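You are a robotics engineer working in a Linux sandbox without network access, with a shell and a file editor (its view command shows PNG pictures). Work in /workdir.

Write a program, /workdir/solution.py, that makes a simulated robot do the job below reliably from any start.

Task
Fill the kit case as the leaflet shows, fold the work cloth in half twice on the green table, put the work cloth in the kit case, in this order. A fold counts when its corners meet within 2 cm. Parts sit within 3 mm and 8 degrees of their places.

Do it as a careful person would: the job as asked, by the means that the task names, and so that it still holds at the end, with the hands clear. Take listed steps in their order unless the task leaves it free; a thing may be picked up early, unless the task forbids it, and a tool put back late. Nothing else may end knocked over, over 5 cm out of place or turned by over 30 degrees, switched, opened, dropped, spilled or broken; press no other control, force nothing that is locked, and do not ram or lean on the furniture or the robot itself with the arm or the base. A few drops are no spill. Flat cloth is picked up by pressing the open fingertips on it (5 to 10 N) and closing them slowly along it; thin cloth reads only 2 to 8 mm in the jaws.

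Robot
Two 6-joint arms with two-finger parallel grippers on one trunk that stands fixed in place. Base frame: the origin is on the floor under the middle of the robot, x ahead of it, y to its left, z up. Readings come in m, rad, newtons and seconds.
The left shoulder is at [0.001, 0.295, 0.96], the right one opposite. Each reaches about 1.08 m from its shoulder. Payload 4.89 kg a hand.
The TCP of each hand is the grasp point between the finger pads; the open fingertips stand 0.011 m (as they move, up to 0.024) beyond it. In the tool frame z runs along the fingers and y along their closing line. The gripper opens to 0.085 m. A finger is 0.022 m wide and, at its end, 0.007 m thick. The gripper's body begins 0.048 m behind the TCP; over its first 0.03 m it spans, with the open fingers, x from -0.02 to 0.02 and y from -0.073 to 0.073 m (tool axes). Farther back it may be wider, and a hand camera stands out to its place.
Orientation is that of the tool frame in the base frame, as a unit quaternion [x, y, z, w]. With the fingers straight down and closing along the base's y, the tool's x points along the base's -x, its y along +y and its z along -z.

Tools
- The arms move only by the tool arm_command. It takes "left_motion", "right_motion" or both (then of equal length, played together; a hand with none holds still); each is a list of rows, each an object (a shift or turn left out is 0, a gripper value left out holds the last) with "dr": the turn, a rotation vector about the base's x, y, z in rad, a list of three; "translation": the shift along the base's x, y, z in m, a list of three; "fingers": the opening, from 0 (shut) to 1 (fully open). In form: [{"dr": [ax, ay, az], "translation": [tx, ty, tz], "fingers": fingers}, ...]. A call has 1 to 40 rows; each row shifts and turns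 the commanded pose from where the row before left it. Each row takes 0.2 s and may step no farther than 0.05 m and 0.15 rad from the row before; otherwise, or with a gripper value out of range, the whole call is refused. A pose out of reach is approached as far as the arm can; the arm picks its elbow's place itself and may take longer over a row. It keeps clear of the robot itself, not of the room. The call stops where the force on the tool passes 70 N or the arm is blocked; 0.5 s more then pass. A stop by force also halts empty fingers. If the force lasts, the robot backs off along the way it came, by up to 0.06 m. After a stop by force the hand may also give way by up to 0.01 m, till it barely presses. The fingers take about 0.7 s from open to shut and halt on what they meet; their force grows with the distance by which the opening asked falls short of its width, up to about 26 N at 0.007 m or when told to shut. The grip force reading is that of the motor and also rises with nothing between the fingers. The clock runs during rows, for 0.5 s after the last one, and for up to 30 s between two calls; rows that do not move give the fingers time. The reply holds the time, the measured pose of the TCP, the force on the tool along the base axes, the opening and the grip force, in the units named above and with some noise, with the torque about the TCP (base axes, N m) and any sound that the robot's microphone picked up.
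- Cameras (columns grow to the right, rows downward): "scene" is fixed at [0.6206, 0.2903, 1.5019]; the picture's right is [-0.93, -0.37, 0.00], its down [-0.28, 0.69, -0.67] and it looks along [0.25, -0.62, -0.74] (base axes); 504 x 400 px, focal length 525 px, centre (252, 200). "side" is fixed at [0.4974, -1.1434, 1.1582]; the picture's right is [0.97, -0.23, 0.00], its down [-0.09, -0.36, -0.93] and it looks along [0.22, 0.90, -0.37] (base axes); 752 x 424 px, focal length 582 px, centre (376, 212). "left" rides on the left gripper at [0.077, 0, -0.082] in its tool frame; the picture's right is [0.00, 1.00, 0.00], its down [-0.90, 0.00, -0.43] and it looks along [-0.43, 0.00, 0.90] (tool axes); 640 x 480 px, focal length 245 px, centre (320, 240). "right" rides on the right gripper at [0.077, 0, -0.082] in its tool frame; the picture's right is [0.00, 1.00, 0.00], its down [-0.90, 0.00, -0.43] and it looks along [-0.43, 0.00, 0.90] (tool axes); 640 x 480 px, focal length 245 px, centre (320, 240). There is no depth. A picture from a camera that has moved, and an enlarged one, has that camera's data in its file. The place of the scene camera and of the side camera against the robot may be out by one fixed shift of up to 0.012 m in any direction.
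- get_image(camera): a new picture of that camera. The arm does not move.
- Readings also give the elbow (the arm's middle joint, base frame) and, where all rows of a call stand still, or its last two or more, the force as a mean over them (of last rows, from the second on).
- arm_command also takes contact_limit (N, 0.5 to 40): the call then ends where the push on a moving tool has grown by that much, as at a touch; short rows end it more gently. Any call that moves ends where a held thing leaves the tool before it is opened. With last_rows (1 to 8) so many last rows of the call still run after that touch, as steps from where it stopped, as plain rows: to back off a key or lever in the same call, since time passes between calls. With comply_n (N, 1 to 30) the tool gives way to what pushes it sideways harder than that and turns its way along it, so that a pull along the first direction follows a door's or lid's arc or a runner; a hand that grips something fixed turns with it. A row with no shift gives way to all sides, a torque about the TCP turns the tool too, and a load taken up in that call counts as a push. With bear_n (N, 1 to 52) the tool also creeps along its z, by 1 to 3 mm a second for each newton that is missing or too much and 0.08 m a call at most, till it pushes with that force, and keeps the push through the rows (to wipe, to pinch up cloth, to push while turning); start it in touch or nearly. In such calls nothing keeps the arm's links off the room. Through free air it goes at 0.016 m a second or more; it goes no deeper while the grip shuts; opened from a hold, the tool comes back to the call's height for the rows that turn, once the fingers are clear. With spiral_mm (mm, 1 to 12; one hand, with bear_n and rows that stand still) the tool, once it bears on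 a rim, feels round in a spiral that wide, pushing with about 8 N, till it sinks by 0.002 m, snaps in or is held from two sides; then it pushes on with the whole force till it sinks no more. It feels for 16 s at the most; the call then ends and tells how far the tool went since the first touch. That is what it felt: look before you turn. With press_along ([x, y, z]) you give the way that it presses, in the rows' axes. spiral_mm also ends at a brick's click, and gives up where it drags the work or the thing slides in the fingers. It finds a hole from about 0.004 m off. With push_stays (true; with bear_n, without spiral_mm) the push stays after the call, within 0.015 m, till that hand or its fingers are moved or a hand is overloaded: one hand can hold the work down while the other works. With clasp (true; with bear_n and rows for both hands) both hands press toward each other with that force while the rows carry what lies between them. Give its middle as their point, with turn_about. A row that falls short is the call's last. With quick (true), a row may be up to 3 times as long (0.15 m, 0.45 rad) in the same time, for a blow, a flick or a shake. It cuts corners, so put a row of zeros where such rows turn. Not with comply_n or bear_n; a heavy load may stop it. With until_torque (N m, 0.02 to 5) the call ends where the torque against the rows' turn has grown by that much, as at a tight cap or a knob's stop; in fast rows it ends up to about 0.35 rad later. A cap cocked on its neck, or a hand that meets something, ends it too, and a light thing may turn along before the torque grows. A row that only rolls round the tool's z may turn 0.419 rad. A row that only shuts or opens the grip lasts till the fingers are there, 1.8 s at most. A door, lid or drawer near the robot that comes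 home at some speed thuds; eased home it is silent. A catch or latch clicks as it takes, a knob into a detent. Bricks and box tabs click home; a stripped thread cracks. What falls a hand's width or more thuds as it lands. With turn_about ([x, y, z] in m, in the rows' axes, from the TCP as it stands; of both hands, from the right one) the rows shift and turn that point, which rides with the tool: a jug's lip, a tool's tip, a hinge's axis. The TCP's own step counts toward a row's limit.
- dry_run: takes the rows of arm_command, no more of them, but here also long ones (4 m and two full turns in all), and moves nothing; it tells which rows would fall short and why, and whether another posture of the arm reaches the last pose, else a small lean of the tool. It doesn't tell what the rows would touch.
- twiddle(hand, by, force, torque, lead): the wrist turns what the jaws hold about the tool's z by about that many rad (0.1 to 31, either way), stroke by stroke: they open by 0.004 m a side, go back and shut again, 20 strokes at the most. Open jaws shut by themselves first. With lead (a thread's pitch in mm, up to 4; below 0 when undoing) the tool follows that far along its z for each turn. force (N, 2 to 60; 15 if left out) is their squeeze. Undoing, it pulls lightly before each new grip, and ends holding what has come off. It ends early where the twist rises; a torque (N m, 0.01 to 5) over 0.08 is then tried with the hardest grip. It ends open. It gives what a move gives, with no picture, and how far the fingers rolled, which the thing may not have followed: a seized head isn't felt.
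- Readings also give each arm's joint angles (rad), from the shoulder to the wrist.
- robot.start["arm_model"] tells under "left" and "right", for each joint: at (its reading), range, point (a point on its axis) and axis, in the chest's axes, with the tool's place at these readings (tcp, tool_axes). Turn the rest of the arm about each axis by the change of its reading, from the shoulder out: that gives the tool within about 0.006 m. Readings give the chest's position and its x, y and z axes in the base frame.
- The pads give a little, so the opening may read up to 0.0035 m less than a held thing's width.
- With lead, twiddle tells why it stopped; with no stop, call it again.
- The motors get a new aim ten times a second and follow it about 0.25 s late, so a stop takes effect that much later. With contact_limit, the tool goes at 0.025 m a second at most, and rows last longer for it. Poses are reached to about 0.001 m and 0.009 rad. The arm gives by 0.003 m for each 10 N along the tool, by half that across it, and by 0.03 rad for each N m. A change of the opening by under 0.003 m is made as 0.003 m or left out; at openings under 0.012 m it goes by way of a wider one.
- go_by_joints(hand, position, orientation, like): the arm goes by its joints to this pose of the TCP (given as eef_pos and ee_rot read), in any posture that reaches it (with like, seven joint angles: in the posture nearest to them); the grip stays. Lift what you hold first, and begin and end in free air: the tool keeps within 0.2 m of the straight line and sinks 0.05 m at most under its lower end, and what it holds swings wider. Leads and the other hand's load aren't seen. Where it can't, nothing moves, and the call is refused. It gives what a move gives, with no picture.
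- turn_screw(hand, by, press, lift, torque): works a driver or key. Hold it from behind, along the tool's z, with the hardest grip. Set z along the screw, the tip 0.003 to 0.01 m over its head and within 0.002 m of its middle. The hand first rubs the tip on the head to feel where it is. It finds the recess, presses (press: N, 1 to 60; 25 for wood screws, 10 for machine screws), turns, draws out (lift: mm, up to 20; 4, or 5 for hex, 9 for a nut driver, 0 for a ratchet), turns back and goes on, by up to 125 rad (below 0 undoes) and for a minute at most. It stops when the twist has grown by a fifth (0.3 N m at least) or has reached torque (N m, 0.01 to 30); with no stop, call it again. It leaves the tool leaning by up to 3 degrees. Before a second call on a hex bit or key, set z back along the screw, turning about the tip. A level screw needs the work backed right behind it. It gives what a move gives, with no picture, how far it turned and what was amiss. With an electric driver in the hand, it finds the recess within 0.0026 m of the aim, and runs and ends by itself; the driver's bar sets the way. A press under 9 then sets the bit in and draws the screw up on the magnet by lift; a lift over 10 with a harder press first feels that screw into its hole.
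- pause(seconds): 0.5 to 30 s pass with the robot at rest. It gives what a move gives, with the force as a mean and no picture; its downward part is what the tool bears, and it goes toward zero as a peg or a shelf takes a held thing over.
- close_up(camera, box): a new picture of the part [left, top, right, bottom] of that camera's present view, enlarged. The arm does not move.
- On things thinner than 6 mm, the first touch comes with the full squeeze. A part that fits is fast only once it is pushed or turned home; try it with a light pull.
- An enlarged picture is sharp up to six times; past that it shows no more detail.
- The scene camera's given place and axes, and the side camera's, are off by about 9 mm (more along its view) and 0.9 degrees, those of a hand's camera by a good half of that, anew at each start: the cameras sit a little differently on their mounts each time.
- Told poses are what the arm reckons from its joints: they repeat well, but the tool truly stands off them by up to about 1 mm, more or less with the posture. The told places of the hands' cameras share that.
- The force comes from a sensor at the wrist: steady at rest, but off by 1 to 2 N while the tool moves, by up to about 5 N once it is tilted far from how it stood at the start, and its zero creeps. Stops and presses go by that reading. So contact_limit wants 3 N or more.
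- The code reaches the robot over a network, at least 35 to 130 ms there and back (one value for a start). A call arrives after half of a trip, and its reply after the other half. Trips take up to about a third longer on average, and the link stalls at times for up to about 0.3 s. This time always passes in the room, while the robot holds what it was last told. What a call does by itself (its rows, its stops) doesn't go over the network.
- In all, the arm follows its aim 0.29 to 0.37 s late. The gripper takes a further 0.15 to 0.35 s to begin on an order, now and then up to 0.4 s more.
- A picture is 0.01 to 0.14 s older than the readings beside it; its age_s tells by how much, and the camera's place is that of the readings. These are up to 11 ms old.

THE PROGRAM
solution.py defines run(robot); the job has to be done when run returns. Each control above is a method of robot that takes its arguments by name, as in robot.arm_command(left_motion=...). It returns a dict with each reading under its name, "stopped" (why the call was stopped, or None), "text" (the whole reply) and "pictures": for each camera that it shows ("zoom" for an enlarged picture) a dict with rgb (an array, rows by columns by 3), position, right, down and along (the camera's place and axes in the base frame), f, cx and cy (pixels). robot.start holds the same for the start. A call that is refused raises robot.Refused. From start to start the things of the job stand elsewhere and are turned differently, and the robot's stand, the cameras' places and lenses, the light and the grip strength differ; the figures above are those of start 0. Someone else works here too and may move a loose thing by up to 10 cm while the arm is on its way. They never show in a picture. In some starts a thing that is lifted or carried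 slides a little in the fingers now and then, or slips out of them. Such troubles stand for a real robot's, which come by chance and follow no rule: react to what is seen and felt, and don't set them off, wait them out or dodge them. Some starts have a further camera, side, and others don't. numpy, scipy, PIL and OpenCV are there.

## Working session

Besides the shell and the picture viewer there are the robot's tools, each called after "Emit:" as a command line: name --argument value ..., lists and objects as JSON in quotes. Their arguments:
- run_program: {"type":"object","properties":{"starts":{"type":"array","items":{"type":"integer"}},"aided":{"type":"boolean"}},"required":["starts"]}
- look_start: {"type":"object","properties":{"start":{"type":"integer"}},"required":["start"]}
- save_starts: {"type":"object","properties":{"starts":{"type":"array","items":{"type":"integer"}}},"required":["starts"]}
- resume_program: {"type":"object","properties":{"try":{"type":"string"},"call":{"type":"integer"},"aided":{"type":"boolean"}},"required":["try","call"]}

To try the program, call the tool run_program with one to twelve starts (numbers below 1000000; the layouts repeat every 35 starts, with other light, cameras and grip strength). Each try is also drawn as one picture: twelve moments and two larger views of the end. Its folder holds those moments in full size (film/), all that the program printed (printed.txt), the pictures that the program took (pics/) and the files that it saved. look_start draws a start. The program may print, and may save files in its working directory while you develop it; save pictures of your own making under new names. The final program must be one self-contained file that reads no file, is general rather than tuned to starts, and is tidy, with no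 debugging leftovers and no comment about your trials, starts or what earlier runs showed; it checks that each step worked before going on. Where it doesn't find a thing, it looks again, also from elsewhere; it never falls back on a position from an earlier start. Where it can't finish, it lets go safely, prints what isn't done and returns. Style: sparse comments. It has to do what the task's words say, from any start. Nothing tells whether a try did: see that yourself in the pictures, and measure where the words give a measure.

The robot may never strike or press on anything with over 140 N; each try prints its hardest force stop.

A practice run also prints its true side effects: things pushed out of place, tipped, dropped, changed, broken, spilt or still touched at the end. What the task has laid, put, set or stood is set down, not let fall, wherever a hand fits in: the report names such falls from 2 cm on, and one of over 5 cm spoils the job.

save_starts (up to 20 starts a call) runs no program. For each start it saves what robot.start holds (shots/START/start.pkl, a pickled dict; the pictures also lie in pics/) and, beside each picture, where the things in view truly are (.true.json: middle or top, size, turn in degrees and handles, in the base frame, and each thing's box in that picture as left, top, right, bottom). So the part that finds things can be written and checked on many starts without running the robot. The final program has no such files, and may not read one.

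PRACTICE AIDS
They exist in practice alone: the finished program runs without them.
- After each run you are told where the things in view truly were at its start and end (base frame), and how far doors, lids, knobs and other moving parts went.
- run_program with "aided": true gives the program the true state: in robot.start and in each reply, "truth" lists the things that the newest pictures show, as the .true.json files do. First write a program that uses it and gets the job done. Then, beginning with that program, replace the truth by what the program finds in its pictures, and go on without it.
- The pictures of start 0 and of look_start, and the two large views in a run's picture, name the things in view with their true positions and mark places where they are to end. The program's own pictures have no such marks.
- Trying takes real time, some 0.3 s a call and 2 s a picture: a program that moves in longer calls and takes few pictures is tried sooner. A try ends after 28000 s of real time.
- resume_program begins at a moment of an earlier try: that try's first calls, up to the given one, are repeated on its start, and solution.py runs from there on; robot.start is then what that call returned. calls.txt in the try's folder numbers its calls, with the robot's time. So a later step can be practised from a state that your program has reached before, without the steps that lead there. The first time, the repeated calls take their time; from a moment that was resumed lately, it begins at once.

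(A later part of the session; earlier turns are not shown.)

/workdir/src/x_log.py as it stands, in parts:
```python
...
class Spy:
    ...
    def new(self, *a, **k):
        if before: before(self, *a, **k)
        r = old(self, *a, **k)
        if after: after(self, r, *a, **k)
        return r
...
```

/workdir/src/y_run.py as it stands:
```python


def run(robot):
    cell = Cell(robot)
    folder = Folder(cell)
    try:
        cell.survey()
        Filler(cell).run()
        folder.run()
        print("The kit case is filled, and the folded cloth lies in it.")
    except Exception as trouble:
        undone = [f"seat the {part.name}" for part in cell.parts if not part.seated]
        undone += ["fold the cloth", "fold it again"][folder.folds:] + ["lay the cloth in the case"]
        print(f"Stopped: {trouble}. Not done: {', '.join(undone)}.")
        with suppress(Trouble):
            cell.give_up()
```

View /workdir/v/124early.png

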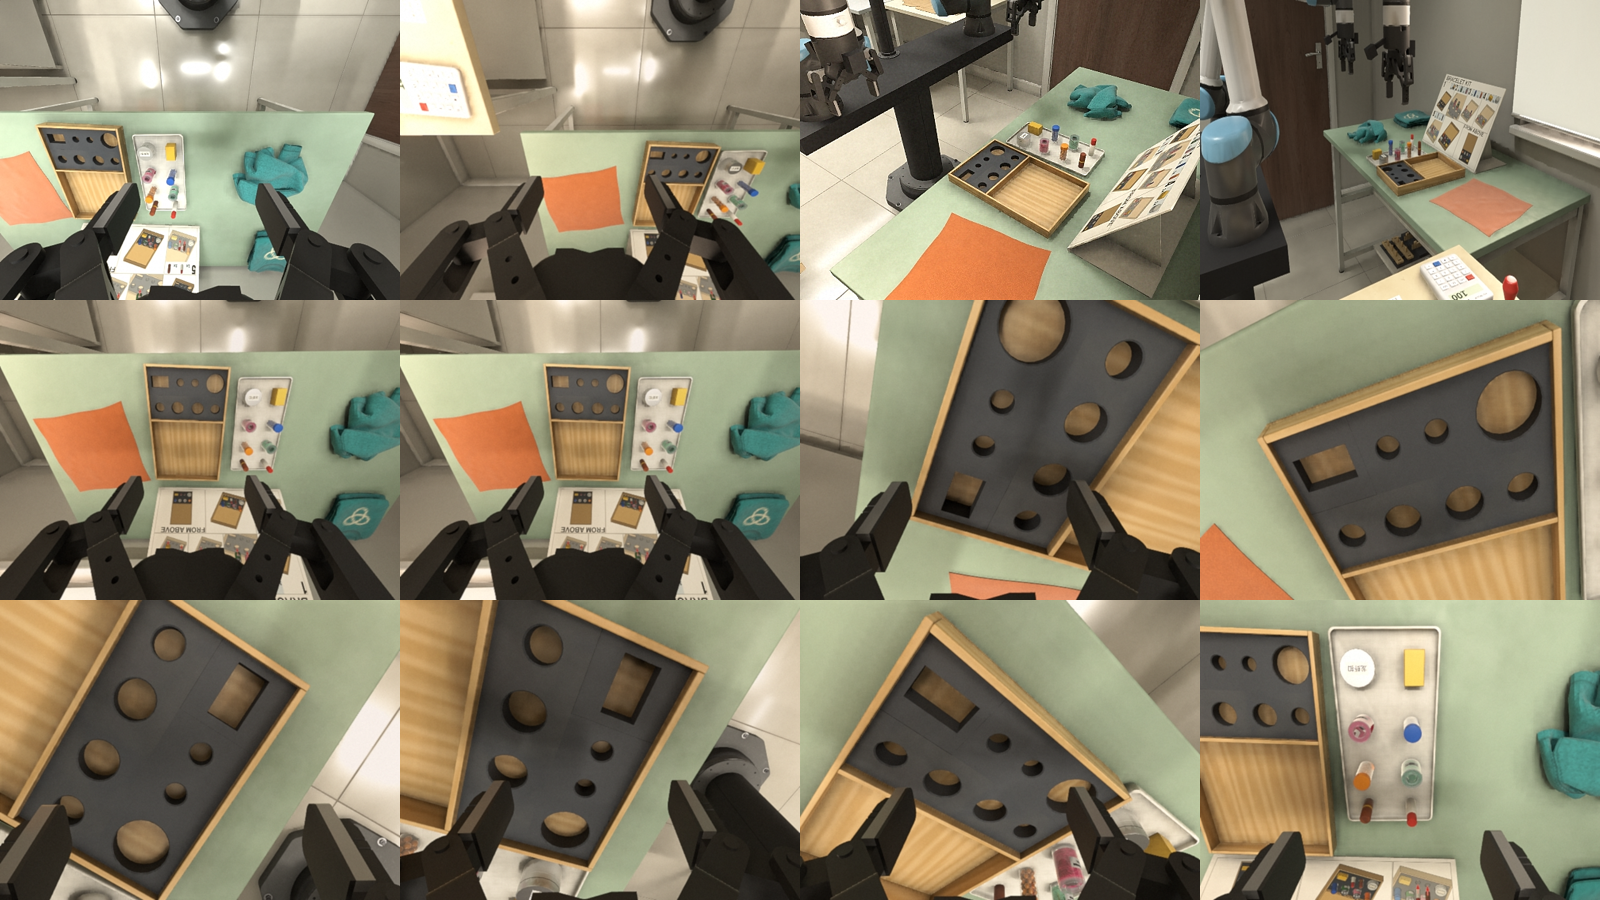

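Emit:
run_program --starts '[134,135,136,137,138,139,140,141,142,143,144,145]'

```text
start 134: the program ran to its end; ended at 482 s after 292 calls; force stops 0; side effects: none; picture: runs/071_start134/film.png
truly, at the start (base frame, m): kit case middle [0.76, -0.301, 0.755], turned -93.0 degrees; amber bead tube middle [0.82, -0.13, 0.772], turned -88.0 degrees; rose kit spool middle [0.756, -0.133, 0.766], turned -88.0 degrees; mint kit spool middle [0.818, -0.064, 0.766], turned -88.0 degrees; blue bead tube middle [0.754, -0.067, 0.772], turned -88.0 degrees; clasp tin middle [0.684, -0.134, 0.759], turned -88.0 degrees; needle case middle [0.878, -0.128, 0.77], turned -88.0 degrees; glue stick middle [0.876, -0.062, 0.775], turned -88.0 degrees; wax block middle [0.682, -0.067, 0.76], turned 2.0 degrees; work cloth middle [0.806, -0.573, 0.741], its own corners [[0.673, -0.436, 0.741], [0.669, -0.697, 0.741], [0.931, -0.705, 0.741], [0.936, -0.445, 0.741]], 100% lying open; green table top [0.9, -0.145, 0.74], turned -90.0 degrees; kit case top [0.824, -0.304, 0.746], turned -93.0 degrees; goods tray middle [0.773, -0.099, 0.746], turned -88.0 degrees; teal t-shirt middle [0.757, 0.217, 0.762], its own corners (two of the hem, then the upper outer ends) [[0.706, 0.21, 0.745], [0.725, 0.219, 0.742], [0.795, 0.16, 0.741], [0.673, 0.295, 0.741]], the middle of its top edge [0.805, 0.261, 0.742], 23% lying open
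truly, at the end (base frame, m): kit case middle [0.762, -0.298, 0.755], turned -93.0 degrees; amber bead tube middle [0.705, -0.223, 0.774], turned -94.0 degrees; rose kit spool middle [0.702, -0.269, 0.768], turned -94.0 degrees; mint kit spool middle [0.699, -0.321, 0.768], turned -93.0 degrees; blue bead tube middle [0.697, -0.367, 0.774], turned -94.0 degrees; clasp tin middle [0.644, -0.224, 0.761], turned -94.0 degrees; needle case middle [0.64, -0.273, 0.772], turned -93.0 degrees; glue stick middle [0.639, -0.31, 0.777], turned -93.0 degrees; wax block middle [0.636, -0.359, 0.762], turned -92.0 degrees; work cloth middle [0.826, -0.3, 0.751], its own corners [[0.758, -0.355, 0.747], [0.758, -0.355, 0.752], [0.759, -0.358, 0.751], [0.762, -0.356, 0.749]], 27% lying open; green table top [0.9, -0.145, 0.74], turned -90.0 degrees; kit case top [0.826, -0.302, 0.746], turned -93.0 degrees; kit leaflet middle [1.089, -0.324, 0.873], turned -89.0 degrees; goods tray middle [0.773, -0.099, 0.746], turned -88.0 degrees; teal t-shirt middle [0.757, 0.217, 0.762], its own corners (two of the hem, then the upper outer ends) [[0.706, 0.21, 0.745], [0.725, 0.219, 0.742], [0.795, 0.16, 0.741], [0.673, 0.295, 0.741]], the middle of its top edge [0.805, 0.261, 0.742], 23% lying open
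The kit case is filled, and the folded cloth lies in it.

start 135: the program ran to its end; ended at 443 s after 292 calls; force stops 0; side effects: none; picture: runs/071_start135/film.png
truly, at the start (base frame, m): kit case middle [0.777, -0.261, 0.755], turned -92.0 degrees; amber bead tube middle [0.833, -0.086, 0.772], turned -90.0 degrees; rose kit spool middle [0.769, -0.086, 0.766], turned -90.0 degrees; mint kit spool middle [0.834, -0.02, 0.766], turned -90.0 degrees; blue bead tube middle [0.77, -0.02, 0.772], turned -90.0 degrees; clasp tin middle [0.697, -0.085, 0.759], turned -90.0 degrees; needle case middle [0.891, -0.086, 0.77], turned -90.0 degrees; glue stick middle [0.892, -0.02, 0.775], turned -90.0 degrees; wax block middle [0.698, -0.018, 0.76], turned 0.0 degrees; work cloth middle [0.813, -0.521, 0.741], its own corners [[0.694, -0.371, 0.741], [0.664, -0.63, 0.741], [0.925, -0.664, 0.741], [0.955, -0.405, 0.741]], 100% lying open; green table top [0.9, -0.095, 0.74], turned -90.0 degrees; kit case top [0.841, -0.263, 0.746], turned -92.0 degrees; teal t-shirt middle [0.757, 0.267, 0.762], its own corners (two of the hem, then the upper outer ends) [[0.706, 0.26, 0.745], [0.725, 0.269, 0.742], [0.795, 0.21, 0.741], [0.673, 0.345, 0.741]], the middle of its top edge [0.805, 0.311, 0.742], 23% lying open; goods tray middle [0.788, -0.053, 0.746], turned -90.0 degrees
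truly, at the end (base frame, m): kit case middle [0.778, -0.259, 0.755], turned -92.0 degrees; amber bead tube middle [0.719, -0.185, 0.774], turned -94.0 degrees; rose kit spool middle [0.717, -0.231, 0.768], turned -91.0 degrees; mint kit spool middle [0.716, -0.283, 0.768], turned -90.0 degrees; blue bead tube middle [0.714, -0.329, 0.774], turned -92.0 degrees; clasp tin middle [0.657, -0.187, 0.761], turned -92.0 degrees; needle case middle [0.656, -0.237, 0.772], turned -92.0 degrees; glue stick middle [0.655, -0.273, 0.777], turned -92.0 degrees; wax block middle [0.653, -0.323, 0.762], turned -91.0 degrees; work cloth middle [0.843, -0.26, 0.751], its own corners [[0.778, -0.323, 0.747], [0.78, -0.314, 0.752], [0.777, -0.321, 0.751], [0.783, -0.324, 0.749]], 27% lying open; green table top [0.9, -0.095, 0.74], turned -90.0 degrees; kit case top [0.842, -0.261, 0.746], turned -92.0 degrees; kit leaflet middle [1.069, -0.231, 0.873], turned -91.0 degrees; goods tray middle [0.788, -0.053, 0.746], turned -90.0 degrees; teal t-shirt middle [0.757, 0.267, 0.762], its own corners (two of the hem, then the upper outer ends) [[0.706, 0.26, 0.745], [0.725, 0.269, 0.742], [0.795, 0.21, 0.741], [0.673, 0.345, 0.741]], the middle of its top edge [0.805, 0.311, 0.742], 23% lying open
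The kit case is filled, and the folded cloth lies in it.

start 136: the program ran to its end; ended at 451 s after 299 calls; force stops 0; side effects: none; picture: runs/071_start136/film.png
truly, at the start (base frame, m): kit case middle [0.788, -0.238, 0.755], turned -90.0 degrees; amber bead tube middle [0.818, -0.082, 0.772], turned -93.0 degrees; rose kit spool middle [0.754, -0.079, 0.766], turned -93.0 degrees; mint kit spool middle [0.821, -0.016, 0.766], turned -93.0 degrees; blue bead tube middle [0.757, -0.013, 0.772], turned -93.0 degrees; clasp tin middle [0.682, -0.074, 0.759], turned -93.0 degrees; needle case middle [0.876, -0.085, 0.77], turned -93.0 degrees; glue stick middle [0.879, -0.019, 0.775], turned -93.0 degrees; wax block middle [0.685, -0.007, 0.76], turned -3.0 degrees; work cloth middle [0.793, -0.529, 0.741], its own corners [[0.634, -0.423, 0.741], [0.684, -0.679, 0.741], [0.942, -0.631, 0.741], [0.892, -0.376, 0.741]], 100% lying open; green table top [0.9, -0.095, 0.74], turned -90.0 degrees; kit case top [0.852, -0.238, 0.746], turned -90.0 degrees; teal t-shirt middle [0.757, 0.267, 0.762], its own corners (two of the hem, then the upper outer ends) [[0.706, 0.26, 0.745], [0.725, 0.269, 0.742], [0.795, 0.21, 0.741], [0.673, 0.345, 0.741]], the middle of its top edge [0.805, 0.311, 0.742], 23% lying open; goods tray middle [0.773, -0.047, 0.746], turned -93.0 degrees
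truly, at the end (base frame, m): kit case middle [0.787, -0.233, 0.755], turned -91.0 degrees; amber bead tube middle [0.726, -0.159, 0.774], turned -91.0 degrees; rose kit spool middle [0.726, -0.205, 0.768], turned -91.0 degrees; mint kit spool middle [0.725, -0.258, 0.768], turned -90.0 degrees; blue bead tube middle [0.724, -0.303, 0.774], turned -91.0 degrees; clasp tin middle [0.666, -0.162, 0.761], turned -91.0 degrees; needle case middle [0.665, -0.212, 0.772], turned -91.0 degrees; glue stick middle [0.664, -0.248, 0.777], turned -91.0 degrees; wax block middle [0.662, -0.298, 0.762], turned -90.0 degrees; work cloth middle [0.851, -0.232, 0.751], its own corners [[0.786, -0.293, 0.747], [0.786, -0.289, 0.752], [0.786, -0.292, 0.751], [0.792, -0.295, 0.749]], 27% lying open; green table top [0.9, -0.095, 0.74], turned -90.0 degrees; kit case top [0.851, -0.234, 0.746], turned -91.0 degrees; kit leaflet middle [1.103, -0.163, 0.873], turned -87.0 degrees; goods tray middle [0.773, -0.047, 0.746], turned -93.0 degrees; teal t-shirt middle [0.757, 0.267, 0.762], its own corners (two of the hem, then the upper outer ends) [[0.706, 0.26, 0.745], [0.725, 0.269, 0.742], [0.795, 0.21, 0.741], [0.673, 0.345, 0.741]], the middle of its top edge [0.805, 0.311, 0.742], 23% lying open
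The kit case is filled, and the folded cloth lies in it.

start 137: the program ran to its end; ended at 486 s after 295 calls; force stops 0; side effects: none; picture: runs/071_start137/film.png
truly, at the start (base frame, m): kit case middle [0.785, -0.151, 0.755], turned -93.0 degrees; amber bead tube middle [0.799, 0.02, 0.772], turned -90.0 degrees; rose kit spool middle [0.735, 0.02, 0.766], turned -90.0 degrees; mint kit spool middle [0.799, 0.086, 0.766], turned -90.0 degrees; blue bead tube middle [0.735, 0.086, 0.772], turned -90.0 degrees; clasp tin middle [0.663, 0.022, 0.759], turned -90.0 degrees; needle case middle [0.857, 0.02, 0.77], turned -90.0 degrees; glue stick middle [0.857, 0.086, 0.775], turned -90.0 degrees; wax block middle [0.663, 0.089, 0.76], turned 0.0 degrees; work cloth middle [0.793, -0.432, 0.741], its own corners [[0.634, -0.325, 0.741], [0.683, -0.581, 0.741], [0.942, -0.535, 0.741], [0.893, -0.28, 0.741]], 100% lying open; green table top [0.9, 0.005, 0.74], turned -90.0 degrees; kit case top [0.848, -0.155, 0.746], turned -93.0 degrees; goods tray middle [0.753, 0.053, 0.746], turned -90.0 degrees; teal t-shirt middle [0.757, 0.367, 0.762], its own corners (two of the hem, then the upper outer ends) [[0.706, 0.36, 0.745], [0.725, 0.369, 0.742], [0.795, 0.31, 0.741], [0.673, 0.445, 0.741]], the middle of its top edge [0.805, 0.411, 0.742], 23% lying open
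truly, at the end (base frame, m): kit case middle [0.792, -0.148, 0.755], turned -93.0 degrees; amber bead tube middle [0.735, -0.072, 0.774], turned -98.0 degrees; rose kit spool middle [0.732, -0.119, 0.768], turned -94.0 degrees; mint kit spool middle [0.729, -0.17, 0.768], turned -93.0 degrees; blue bead tube middle [0.726, -0.217, 0.774], turned -94.0 degrees; clasp tin middle [0.674, -0.073, 0.761], turned -94.0 degrees; needle case middle [0.671, -0.123, 0.772], turned -94.0 degrees; glue stick middle [0.669, -0.159, 0.777], turned -75.0 degrees; wax block middle [0.666, -0.207, 0.762], turned -94.0 degrees; work cloth middle [0.861, -0.149, 0.751], its own corners [[0.791, -0.203, 0.747], [0.789, -0.202, 0.753], [0.789, -0.204, 0.751], [0.799, -0.205, 0.749]], 27% lying open; green table top [0.9, 0.005, 0.74], turned -90.0 degrees; kit case top [0.856, -0.152, 0.746], turned -93.0 degrees; kit leaflet middle [1.108, -0.166, 0.873], turned -89.0 degrees; goods tray middle [0.753, 0.053, 0.746], turned -90.0 degrees; teal t-shirt middle [0.757, 0.367, 0.762], its own corners (two of the hem, then the upper outer ends) [[0.706, 0.36, 0.745], [0.725, 0.369, 0.742], [0.795, 0.31, 0.741], [0.673, 0.445, 0.741]], the middle of its top edge [0.805, 0.411, 0.742], 23% lying open
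The kit case is filled, and the folded cloth lies in it.

start 138: the program ran to its end; ended at 473 s after 294 calls; force stops 0; side effects: none; picture: runs/071_start138/film.png
truly, at the start (base frame, m): kit case middle [0.81, -0.209, 0.755], turned -99.0 degrees; amber bead tube middle [0.851, -0.033, 0.772], turned -90.0 degrees; rose kit spool middle [0.787, -0.033, 0.766], turned -90.0 degrees; mint kit spool middle [0.851, 0.033, 0.766], turned -90.0 degrees; blue bead tube middle [0.787, 0.033, 0.772], turned -90.0 degrees; clasp tin middle [0.715, -0.032, 0.759], turned -90.0 degrees; needle case middle [0.909, -0.033, 0.77], turned -90.0 degrees; glue stick middle [0.909, 0.033, 0.775], turned -90.0 degrees; wax block middle [0.715, 0.035, 0.76], turned 0.0 degrees; work cloth middle [0.777, -0.484, 0.741], its own corners [[0.654, -0.338, 0.741], [0.632, -0.597, 0.741], [0.893, -0.623, 0.741], [0.915, -0.364, 0.741]], 100% lying open; green table top [0.95, -0.045, 0.74], turned -90.0 degrees; kit case top [0.873, -0.219, 0.746], turned -99.0 degrees; goods tray middle [0.805, 0.0, 0.746], turned -90.0 degrees; calculator middle [0.5, -0.78, 0.81], turned 174.0 degrees
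truly, at the end (base frame, m): kit case middle [0.811, -0.203, 0.755], turned -99.0 degrees; amber bead tube middle [0.762, -0.121, 0.774], turned -100.0 degrees; rose kit spool middle [0.755, -0.167, 0.768], turned -100.0 degrees; mint kit spool middle [0.747, -0.218, 0.768], turned -99.0 degrees; blue bead tube middle [0.739, -0.263, 0.774], turned -99.0 degrees; clasp tin middle [0.702, -0.115, 0.761], turned -99.0 degrees; needle case middle [0.694, -0.165, 0.772], turned -100.0 degrees; glue stick middle [0.687, -0.2, 0.777], turned -99.0 degrees; wax block middle [0.679, -0.248, 0.762], turned -100.0 degrees; work cloth middle [0.875, -0.212, 0.751], its own corners [[0.804, -0.266, 0.747], [0.802, -0.26, 0.752], [0.802, -0.261, 0.75], [0.811, -0.268, 0.749]], 27% lying open; green table top [0.95, -0.045, 0.74], turned -90.0 degrees; kit case top [0.875, -0.213, 0.746], turned -99.0 degrees; kit leaflet middle [1.124, -0.067, 0.873], turned -90.0 degrees; goods tray middle [0.805, 0.0, 0.746], turned -90.0 degrees
The kit case is filled, and the folded cloth lies in it.

start 139: the program ran to its end; ended at 459 s after 292 calls; force stops 0; side effects: none; picture: runs/071_start139/film.png
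truly, at the start (base frame, m): kit case middle [0.808, -0.263, 0.755], turned -94.0 degrees; amber bead tube middle [0.867, -0.084, 0.772], turned -90.0 degrees; rose kit spool middle [0.803, -0.083, 0.766], turned -90.0 degrees; mint kit spool middle [0.868, -0.018, 0.766], turned -90.0 degrees; blue bead tube middle [0.804, -0.017, 0.772], turned -90.0 degrees; clasp tin middle [0.731, -0.082, 0.759], turned -90.0 degrees; needle case middle [0.925, -0.084, 0.77], turned -90.0 degrees; glue stick middle [0.926, -0.018, 0.775], turned -90.0 degrees; wax block middle [0.732, -0.015, 0.76], turned 0.0 degrees; work cloth middle [0.78, -0.554, 0.741], its own corners [[0.647, -0.418, 0.741], [0.643, -0.678, 0.741], [0.906, -0.685, 0.741], [0.91, -0.425, 0.741]], 100% lying open; green table top [0.95, -0.095, 0.74], turned -90.0 degrees; kit case top [0.872, -0.268, 0.746], turned -94.0 degrees; calculator middle [0.5, -0.83, 0.81], turned 174.0 degrees; goods tray middle [0.822, -0.05, 0.746], turned -90.0 degrees; order card middle [0.32, -0.82, 0.8], turned 176.0 degrees
truly, at the end (base frame, m): kit case middle [0.806, -0.261, 0.755], turned -94.0 degrees; amber bead tube middle [0.749, -0.185, 0.774], turned -94.0 degrees; rose kit spool middle [0.746, -0.232, 0.768], turned -94.0 degrees; mint kit spool middle [0.742, -0.283, 0.768], turned -94.0 degrees; blue bead tube middle [0.74, -0.329, 0.774], turned -94.0 degrees; clasp tin middle [0.688, -0.186, 0.761], turned -94.0 degrees; needle case middle [0.684, -0.236, 0.772], turned -94.0 degrees; glue stick middle [0.683, -0.272, 0.777], turned -94.0 degrees; wax block middle [0.679, -0.321, 0.762], turned -93.0 degrees; work cloth middle [0.873, -0.263, 0.751], its own corners [[0.802, -0.319, 0.747],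 [0.802, -0.316, 0.752], [0.804, -0.318, 0.751], [0.81, -0.32, 0.748]], 27% lying open; green table top [0.95, -0.095, 0.74], turned -90.0 degrees; kit case top [0.87, -0.266, 0.746], turned -94.0 degrees; kit leaflet middle [1.095, -0.187, 0.873], turned -89.0 degrees; goods tray middle [0.822, -0.05, 0.746], turned -90.0 degrees
The kit case is filled, and the folded cloth lies in it.

start 140: the program ran to its end; ended at 409 s after 309 calls; force stops 0; side effects: none; picture: runs/071_start140/film.png
truly, at the start (base frame, m): kit case middle [0.79, -0.303, 0.755], turned -85.0 degrees; amber bead tube middle [0.814, -0.135, 0.772], turned -90.0 degrees; rose kit spool middle [0.75, -0.135, 0.766], turned -90.0 degrees; mint kit spool middle [0.815, -0.069, 0.766], turned -90.0 degrees; blue bead tube middle [0.751, -0.069, 0.772], turned -90.0 degrees; clasp tin middle [0.678, -0.133, 0.759], turned -90.0 degrees; needle case middle [0.872, -0.135, 0.77], turned -90.0 degrees; glue stick middle [0.873, -0.069, 0.775], turned -90.0 degrees; wax block middle [0.679, -0.066, 0.76], turned 0.0 degrees; work cloth middle [0.831, -0.6, 0.741], its own corners [[0.685, -0.477, 0.741], [0.706, -0.736, 0.741], [0.968, -0.719, 0.741], [0.947, -0.46, 0.741]], 100% lying open; green table top [0.9, -0.145, 0.74], turned -90.0 degrees; kit case top [0.854, -0.297, 0.746], turned -85.0 degrees; teal t-shirt middle [0.757, 0.217, 0.762], its own corners (two of the hem, then the upper outer ends) [[0.706, 0.21, 0.745], [0.725, 0.219, 0.742], [0.795, 0.16, 0.741], [0.673, 0.295, 0.741]], the middle of its top edge [0.805, 0.261, 0.742], 23% lying open; goods tray middle [0.769, -0.102, 0.746], turned -90.0 degrees
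truly, at the end (base frame, m): kit case middle [0.794, -0.3, 0.755], turned -86.0 degrees; amber bead tube middle [0.728, -0.233, 0.774], turned -86.0 degrees; rose kit spool middle [0.731, -0.279, 0.768], turned -86.0 degrees; mint kit spool middle [0.735, -0.33, 0.768], turned -85.0 degrees; blue bead tube middle [0.739, -0.377, 0.774], turned -86.0 degrees; clasp tin middle [0.667, -0.242, 0.761], turned -86.0 degrees; needle case middle [0.671, -0.292, 0.772], turned -86.0 degrees; glue stick middle [0.674, -0.327, 0.777], turned -86.0 degrees; wax block middle [0.678, -0.377, 0.762], turned -86.0 degrees; work cloth middle [0.831, -0.6, 0.741], its own corners [[0.685, -0.477, 0.741], [0.706, -0.736, 0.741], [0.968, -0.719, 0.741], [0.947, -0.46, 0.741]], 100% lying open; green table top [0.9, -0.145, 0.74], turned -90.0 degrees; kit case top [0.858, -0.295, 0.746], turned -86.0 degrees; goods tray middle [0.769, -0.102, 0.746], turned -90.0 degrees; kit leaflet middle [1.09, -0.18, 0.873], turned -91.0 degrees; teal t-shirt middle [0.757, 0.217, 0.762], its own corners (two of the hem, then the upper outer ends) [[0.706, 0.21, 0.745], [0.725, 0.219, 0.742], [0.795, 0.16, 0.741], [0.673, 0.295, 0.741]], the middle of its top edge [0.805, 0.261, 0.742], 23% lying open
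Stopped: the kit case could not be filled. Not done: seat the clasp tin, fold the cloth, fold it again, lay the cloth in the case.

start 141: the program ran to its end; ended at 489 s after 294 calls; force stops 0; side effects: none; picture: runs/071_start141/film.png
truly, at the start (base frame, m): kit case middle [0.78, -0.268, 0.755], turned -96.0 degrees; amber bead tube middle [0.797, -0.079, 0.772], turned -85.0 degrees; rose kit spool middle [0.733, -0.084, 0.766], turned -85.0 degrees; mint kit spool middle [0.791, -0.013, 0.766], turned -85.0 degrees; blue bead tube middle [0.728, -0.018, 0.772], turned -85.0 degrees; clasp tin middle [0.661, -0.089, 0.759], turned -85.0 degrees; needle case middle [0.855, -0.074, 0.77], turned -85.0 degrees; glue stick middle [0.849, -0.008, 0.775], turned -85.0 degrees; wax block middle [0.656, -0.022, 0.76], turned 5.0 degrees; work cloth middle [0.752, -0.542, 0.741], its own corners [[0.64, -0.387, 0.741], [0.598, -0.644, 0.741], [0.857, -0.69, 0.741], [0.898, -0.433, 0.741]], 100% lying open; green table top [0.9, -0.095, 0.74], turned -90.0 degrees; kit case top [0.844, -0.275, 0.746], turned -96.0 degrees; goods tray middle [0.748, -0.05, 0.746], turned -85.0 degrees; teal t-shirt middle [0.757, 0.267, 0.762], its own corners (two of the hem, then the upper outer ends) [[0.706, 0.26, 0.745], [0.725, 0.269, 0.742], [0.795, 0.21, 0.741], [0.673, 0.345, 0.741]], the middle of its top edge [0.805, 0.311, 0.742], 23% lying open
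truly, at the end (base frame, m): kit case middle [0.784, -0.265, 0.755], turned -97.0 degrees; amber bead tube middle [0.731, -0.186, 0.774], turned -96.0 degrees; rose kit spool middle [0.726, -0.233, 0.768], turned -97.0 degrees; mint kit spool middle [0.72, -0.284, 0.768], turned -96.0 degrees; blue bead tube middle [0.714, -0.33, 0.774], turned -96.0 degrees; clasp tin middle [0.67, -0.184, 0.761], turned -97.0 degrees; needle case middle [0.664, -0.233, 0.772], turned -93.0 degrees; glue stick middle [0.66, -0.269, 0.777], turned -96.0 degrees; wax block middle [0.655, -0.317, 0.762], turned -97.0 degrees; work cloth middle [0.847, -0.272, 0.751], its own corners [[0.776, -0.328, 0.747], [0.777, -0.322, 0.752], [0.775, -0.325, 0.75], [0.782, -0.329, 0.749]], 27% lying open; green table top [0.9, -0.095, 0.74], turned -90.0 degrees; kit case top [0.847, -0.273, 0.746], turned -97.0 degrees; kit leaflet middle [1.122, -0.22, 0.873], turned -90.0 degrees; goods tray middle [0.748, -0.05, 0.746], turned -85.0 degrees; teal t-shirt middle [0.757, 0.267, 0.762], its own corners (two of the hem, then the upper outer ends) [[0.706, 0.26, 0.745], [0.725, 0.269, 0.742], [0.795, 0.21, 0.741], [0.673, 0.345, 0.741]], the middle of its top edge [0.805, 0.311, 0.742], 23% lying open
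The kit case is filled, and the folded cloth lies in it.

start 142: the program ran to its end; ended at 486 s after 298 calls; force stops 0; side effects: none; picture: runs/071_start142/film.png
truly, at the start (base frame, m): kit case middle [0.787, -0.156, 0.755], turned -85.0 degrees; amber bead tube middle [0.833, 0.021, 0.772], turned -89.0 degrees; rose kit spool middle [0.769, 0.02, 0.766], turned -89.0 degrees; mint kit spool middle [0.831, 0.087, 0.766], turned -89.0 degrees; blue bead tube middle [0.767, 0.086, 0.772], turned -89.0 degrees; clasp tin middle [0.697, 0.019, 0.759], turned -89.0 degrees; needle case middle [0.891, 0.023, 0.77], turned -89.0 degrees; glue stick middle [0.889, 0.089, 0.775], turned -89.0 degrees; wax block middle [0.695, 0.086, 0.76], turned 1.0 degrees; work cloth middle [0.732, -0.448, 0.741], its own corners [[0.61, -0.301, 0.741], [0.585, -0.56, 0.741], [0.846, -0.589, 0.741], [0.871, -0.33, 0.741]], 100% lying open; green table top [0.9, 0.005, 0.74], turned -90.0 degrees; kit case top [0.851, -0.15, 0.746], turned -85.0 degrees; goods tray middle [0.786, 0.053, 0.746], turned -89.0 degrees; teal t-shirt middle [0.758, 0.367, 0.762], its own corners (two of the hem, then the upper outer ends) [[0.706, 0.36, 0.745], [0.725, 0.368, 0.742], [0.795, 0.309, 0.741], [0.673, 0.445, 0.741]], the middle of its top edge [0.805, 0.411, 0.742], 23% lying open
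truly, at the end (base frame, m): kit case middle [0.789, -0.153, 0.755], turned -85.0 degrees; amber bead tube middle [0.721, -0.088, 0.774], turned -84.0 degrees; rose kit spool middle [0.725, -0.133, 0.768], turned -84.0 degrees; mint kit spool middle [0.73, -0.184, 0.768], turned -84.0 degrees; blue bead tube middle [0.734, -0.23, 0.774], turned -85.0 degrees; clasp tin middle [0.661, -0.096, 0.761], turned -84.0 degrees; needle case middle [0.665, -0.146, 0.772], turned -84.0 degrees; glue stick middle [0.668, -0.182, 0.777], turned -85.0 degrees; wax block middle [0.673, -0.232, 0.762], turned -85.0 degrees; work cloth middle [0.851, -0.146, 0.751], its own corners [[0.794, -0.218, 0.747], [0.796, -0.207, 0.752], [0.795, -0.215, 0.75], [0.8, -0.218, 0.748]], 27% lying open; green table top [0.9, 0.005, 0.74], turned -90.0 degrees; kit case top [0.852, -0.147, 0.746], turned -85.0 degrees; kit leaflet middle [1.077, -0.095, 0.873], turned -93.0 degrees; goods tray middle [0.786, 0.053, 0.746], turned -89.0 degrees; teal t-shirt middle [0.758, 0.367, 0.762], its own corners (two of the hem, then the upper outer ends) [[0.706, 0.36, 0.745], [0.725, 0.368, 0.742], [0.795, 0.309, 0.741], [0.673, 0.445, 0.741]], the middle of its top edge [0.805, 0.411, 0.742], 23% lying open
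The kit case is filled, and the folded cloth lies in it.

start 143: the program ran to its end; ended at 450 s after 301 calls; force stops 0; side effects: none; picture: runs/071_start143/film.png
truly, at the start (base frame, m): kit case middle [0.789, -0.151, 0.755], turned -95.0 degrees; amber bead tube middle [0.804, 0.02, 0.772], turned -90.0 degrees; rose kit spool middle [0.74, 0.02, 0.766], turned -90.0 degrees; mint kit spool middle [0.804, 0.086, 0.766], turned -90.0 degrees; blue bead tube middle [0.74, 0.086, 0.772], turned -90.0 degrees; clasp tin middle [0.668, 0.021, 0.759], turned -90.0 degrees; needle case middle [0.862, 0.019, 0.77], turned -90.0 degrees; glue stick middle [0.862, 0.085, 0.775], turned -90.0 degrees; wax block middle [0.668, 0.088, 0.76], turned 0.0 degrees; work cloth middle [0.749, -0.416, 0.741], its own corners [[0.607, -0.288, 0.741], [0.619, -0.548, 0.741], [0.882, -0.539, 0.741], [0.87, -0.28, 0.741]], 100% lying open; green table top [0.9, 0.005, 0.74], turned -90.0 degrees; kit case top [0.853, -0.157, 0.746], turned -95.0 degrees; goods tray middle [0.758, 0.053, 0.746], turned -90.0 degrees; teal t-shirt middle [0.757, 0.367, 0.762], its own corners (two of the hem, then the upper outer ends) [[0.706, 0.36, 0.745], [0.725, 0.369, 0.742], [0.795, 0.31, 0.741], [0.673, 0.445, 0.741]], the middle of its top edge [0.805, 0.411, 0.742], 23% lying open
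truly, at the end (base frame, m): kit case middle [0.789, -0.15, 0.755], turned -96.0 degrees; amber bead tube middle [0.735, -0.072, 0.774], turned -95.0 degrees; rose kit spool middle [0.731, -0.118, 0.768], turned -95.0 degrees; mint kit spool middle [0.725, -0.169, 0.768], turned -95.0 degrees; blue bead tube middle [0.721, -0.215, 0.774], turned -96.0 degrees; clasp tin middle [0.673, -0.07, 0.761], turned -96.0 degrees; needle case middle [0.669, -0.12, 0.772], turned -94.0 degrees; glue stick middle [0.666, -0.156, 0.777], turned -95.0 degrees; wax block middle [0.66, -0.204, 0.762], turned -96.0 degrees; work cloth middle [0.854, -0.153, 0.752], its own corners [[0.785, -0.209, 0.747], [0.786, -0.202, 0.752], [0.784, -0.209, 0.751], [0.788, -0.209, 0.749]], 27% lying open; green table top [0.9, 0.005, 0.74], turned -90.0 degrees; kit case top [0.853, -0.156, 0.746], turned -96.0 degrees; kit leaflet middle [1.1, 0.019, 0.873], turned -95.0 degrees; goods tray middle [0.758, 0.053, 0.746], turned -90.0 degrees; teal t-shirt middle [0.757, 0.367, 0.762], its own corners (two of the hem, then the upper outer ends) [[0.706, 0.36, 0.745], [0.725, 0.369, 0.742], [0.795, 0.31, 0.741], [0.673, 0.445, 0.741]], the middle of its top edge [0.805, 0.411, 0.742], 23% lying open
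The kit case is filled, and the folded cloth lies in it.

start 144: the program ran to its end; ended at 452 s after 283 calls; force stops 0; side effects: none; picture: runs/071_start144/film.png
truly, at the start (base frame, m): kit case middle [0.748, -0.143, 0.755], turned -92.0 degrees; amber bead tube middle [0.801, 0.017, 0.772], turned -90.0 degrees; rose kit spool middle [0.737, 0.017, 0.766], turned -90.0 degrees; mint kit spool middle [0.801, 0.083, 0.766], turned -90.0 degrees; blue bead tube middle [0.737, 0.083, 0.772], turned -90.0 degrees; clasp tin middle [0.665, 0.018, 0.759], turned -90.0 degrees; needle case middle [0.859, 0.017, 0.77], turned -90.0 degrees; glue stick middle [0.859, 0.083, 0.775], turned -90.0 degrees; wax block middle [0.665, 0.085, 0.76], turned 0.0 degrees; work cloth middle [0.775, -0.455, 0.741], its own corners [[0.651, -0.31, 0.741], [0.631, -0.569, 0.741], [0.892, -0.593, 0.741], [0.913, -0.334, 0.741]], 100% lying open; green table top [0.9, 0.005, 0.74], turned -90.0 degrees; kit case top [0.812, -0.145, 0.746], turned -92.0 degrees; goods tray middle [0.755, 0.05, 0.746], turned -90.0 degrees; calculator middle [0.45, -0.73, 0.81], turned 174.0 degrees
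truly, at the end (base frame, m): kit case middle [0.744, -0.141, 0.755], turned -91.0 degrees; amber bead tube middle [0.683, -0.067, 0.774], turned -92.0 degrees; rose kit spool middle [0.683, -0.114, 0.768], turned -92.0 degrees; mint kit spool middle [0.681, -0.166, 0.768], turned -92.0 degrees; blue bead tube middle [0.681, -0.212, 0.774], turned -92.0 degrees; clasp tin middle [0.623, -0.07, 0.761], turned -92.0 degrees; needle case middle [0.621, -0.12, 0.772], turned -90.0 degrees; glue stick middle [0.621, -0.156, 0.777], turned -92.0 degrees; wax block middle [0.62, -0.206, 0.762], turned -91.0 degrees; work cloth middle [0.808, -0.139, 0.751], its own corners [[0.742, -0.198, 0.747], [0.742, -0.196, 0.752], [0.742, -0.2, 0.751], [0.747, -0.199, 0.749]], 27% lying open; green table top [0.9, 0.005, 0.74], turned -90.0 degrees; kit case top [0.808, -0.143, 0.746], turned -91.0 degrees; kit leaflet middle [1.064, -0.139, 0.873], turned -94.0 degrees; goods tray middle [0.755, 0.05, 0.746], turned -90.0 degrees; teal t-shirt middle [0.757, 0.367, 0.762], its own corners (two of the hem, then the upper outer ends) [[0.706, 0.36, 0.745], [0.725, 0.369, 0.742], [0.795, 0.31, 0.741], [0.673, 0.445, 0.741]], the middle of its top edge [0.805, 0.411, 0.742], 23% lying open
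The kit case is filled, and the folded cloth lies in it.

start 145: the program ran to its end; ended at 450 s after 297 calls; force stops 0; side effects: none; picture: runs/071_start145/film.png
truly, at the start (base frame, m): kit case middle [0.75, -0.205, 0.755], turned -95.0 degrees; amber bead tube middle [0.787, -0.031, 0.772], turned -91.0 degrees; rose kit spool middle [0.723, -0.029, 0.766], turned -91.0 degrees; mint kit spool middle [0.788, 0.035, 0.766], turned -91.0 degrees; blue bead tube middle [0.724, 0.037, 0.772], turned -91.0 degrees; clasp tin middle [0.651, -0.027, 0.759], turned -91.0 degrees; needle case middle [0.845, -0.031, 0.77], turned -91.0 degrees; glue stick middle [0.846, 0.035, 0.775], turned -91.0 degrees; wax block middle [0.652, 0.04, 0.76], turned -1.0 degrees; work cloth middle [0.825, -0.493, 0.741], its own corners [[0.713, -0.338, 0.741], [0.672, -0.595, 0.741], [0.93, -0.64, 0.741], [0.972, -0.384, 0.741]], 100% lying open; green table top [0.9, -0.045, 0.74], turned -90.0 degrees; kit case top [0.814, -0.211, 0.746], turned -95.0 degrees; goods tray middle [0.742, 0.003, 0.746], turned -91.0 degrees; teal t-shirt middle [0.757, 0.317, 0.762], its own corners (two of the hem, then the upper outer ends) [[0.706, 0.31, 0.745], [0.725, 0.319, 0.742], [0.795, 0.26, 0.741], [0.673, 0.395, 0.741]], the middle of its top edge [0.805, 0.361, 0.742], 23% lying open; calculator middle [0.45, -0.78, 0.81], turned 174.0 degrees
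truly, at the end (base frame, m): kit case middle [0.753, -0.202, 0.755], turned -95.0 degrees; amber bead tube middle [0.698, -0.125, 0.774], turned -95.0 degrees; rose kit spool middle [0.694, -0.171, 0.768], turned -95.0 degrees; mint kit spool middle [0.69, -0.223, 0.768], turned -94.0 degrees; blue bead tube middle [0.685, -0.268, 0.774], turned -95.0 degrees; clasp tin middle [0.637, -0.124, 0.761], turned -96.0 degrees; needle case middle [0.633, -0.174, 0.772], turned -94.0 degrees; glue stick middle [0.629, -0.21, 0.777], turned -95.0 degrees; wax block middle [0.625, -0.257, 0.762], turned -95.0 degrees; work cloth middle [0.815, -0.205, 0.752], its own corners [[0.746, -0.259, 0.747], [0.747, -0.258, 0.752], [0.746, -0.263, 0.75], [0.75, -0.259, 0.749]], 27% lying open; green table top [0.9, -0.045, 0.74], turned -90.0 degrees; kit case top [0.817, -0.208, 0.746], turned -95.0 degrees; kit leaflet middle [1.094, -0.177, 0.873], turned -93.0 degrees; goods tray middle [0.742, 0.003, 0.746], turned -91.0 degrees; teal t-shirt middle [0.757, 0.317, 0.762], its own corners (two of the hem, then the upper outer ends) [[0.706, 0.31, 0.745], [0.725, 0.319, 0.742], [0.795, 0.26, 0.741], [0.673, 0.395, 0.741]], the middle of its top edge [0.805, 0.361, 0.742], 23% lying open
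The kit case is filled, and the folded cloth lies in it.
```

```bash
cd /workdir && cat runs/071_start140/printed.txt; ls runs/071_start140/pics/*.png | wc -l; python3 - <<'E'
from PIL import Image, ImageDraw
import glob
fs=sorted(glob.glob('runs/071_start140/pics/*.png'))[-30:]
W=Image.new('RGB',(6*280,5*210))
for i,f in enumerate(fs):
    im=Image.open(f).convert('RGB').resize((280,210)); ImageDraw.Draw(im).text((3,3),f.split('/')[-1],fill='red'); W.paste(im,(i%6*280,i//6*210))
W.save('v/140late.png')
E
cat dat.py lib0.py | head -80; cat mk.sh final.sh; ls src
```

```text
Stopped: the kit case could not be filled. Not done: seat the clasp tin, fold the cloth, fold it again, lay the cloth in the case.
103
import pickle,glob,numpy as np,cv2
from PIL import Image,ImageDraw
D={}
for d in sorted(glob.glob('/workdir/runs/02[78]_start*')):
    n=int(d.split('start')[-1]); x=pickle.load(open(d+'/log.pkl','rb')); x['v']={l['tag']:l for l in x['log']}; D[n]=x
def sheet(ims,cols=4,w=480,out='/workdir/v/m.png',labels=None,h=None):
    h=h or int(w*0.75); rows=(len(ims)+cols-1)//cols; W=Image.new('RGB',(cols*w,rows*h))
    for i,a in enumerate(ims):
        a=np.asarray(a)
        if a.dtype==bool: a=a.astype(np.uint8)*255
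        im=Image.fromarray(np.ascontiguousarray(a.astype(np.uint8))).convert('RGB'); s=min(w/im.width,h/im.height); im=im.resize((int(im.width*s),int(im.height*s)),Image.LANCZOS)
        if labels: ImageDraw.Draw(im).text((3,3),str(labels[i]),fill='yellow',font_size=16)
        W.paste(im,((i%cols)*w,(i//cols)*h))
    W.save(out)
import pickle, json, glob, numpy as np
def load(n):
    s=pickle.load(open(f'/workdir/shots/{n}/start.pkl','rb'))
    th={}
    for f in glob.glob(f'/workdir/shots/{n}/pics/*.true.json'):
        for t in json.load(open(f))['things']:
            k=t['name']+('_top' if 'top' in t else '')
            th[k]=t
    return s,th
#!/bin/sh
cd /workdir; cat src/[a-w]_*.py src/x_log.py src/x_$1.py > solution.py; python3 -c "import solution"
#!/bin/sh
cd /workdir; cat src/[a-w]_*.py src/y_run.py > solution.py; python3 -c "import solution"; awk 'length>120{print FILENAME": "FNR}' solution.py; wc -l solution.py
a_core.py
b_view.py
c_things.py
d_cell.py
e_kit.py
f_fold.py
x_cloth.py
x_collect.py
x_drop.py
x_exp.py
x_expo.py
x_f1.py
x_f2.py
x_f3.py
x_f4.py
x_full.py
x_kit.py
x_log.py
x_p1.py
x_shape.py
y_run.py
```

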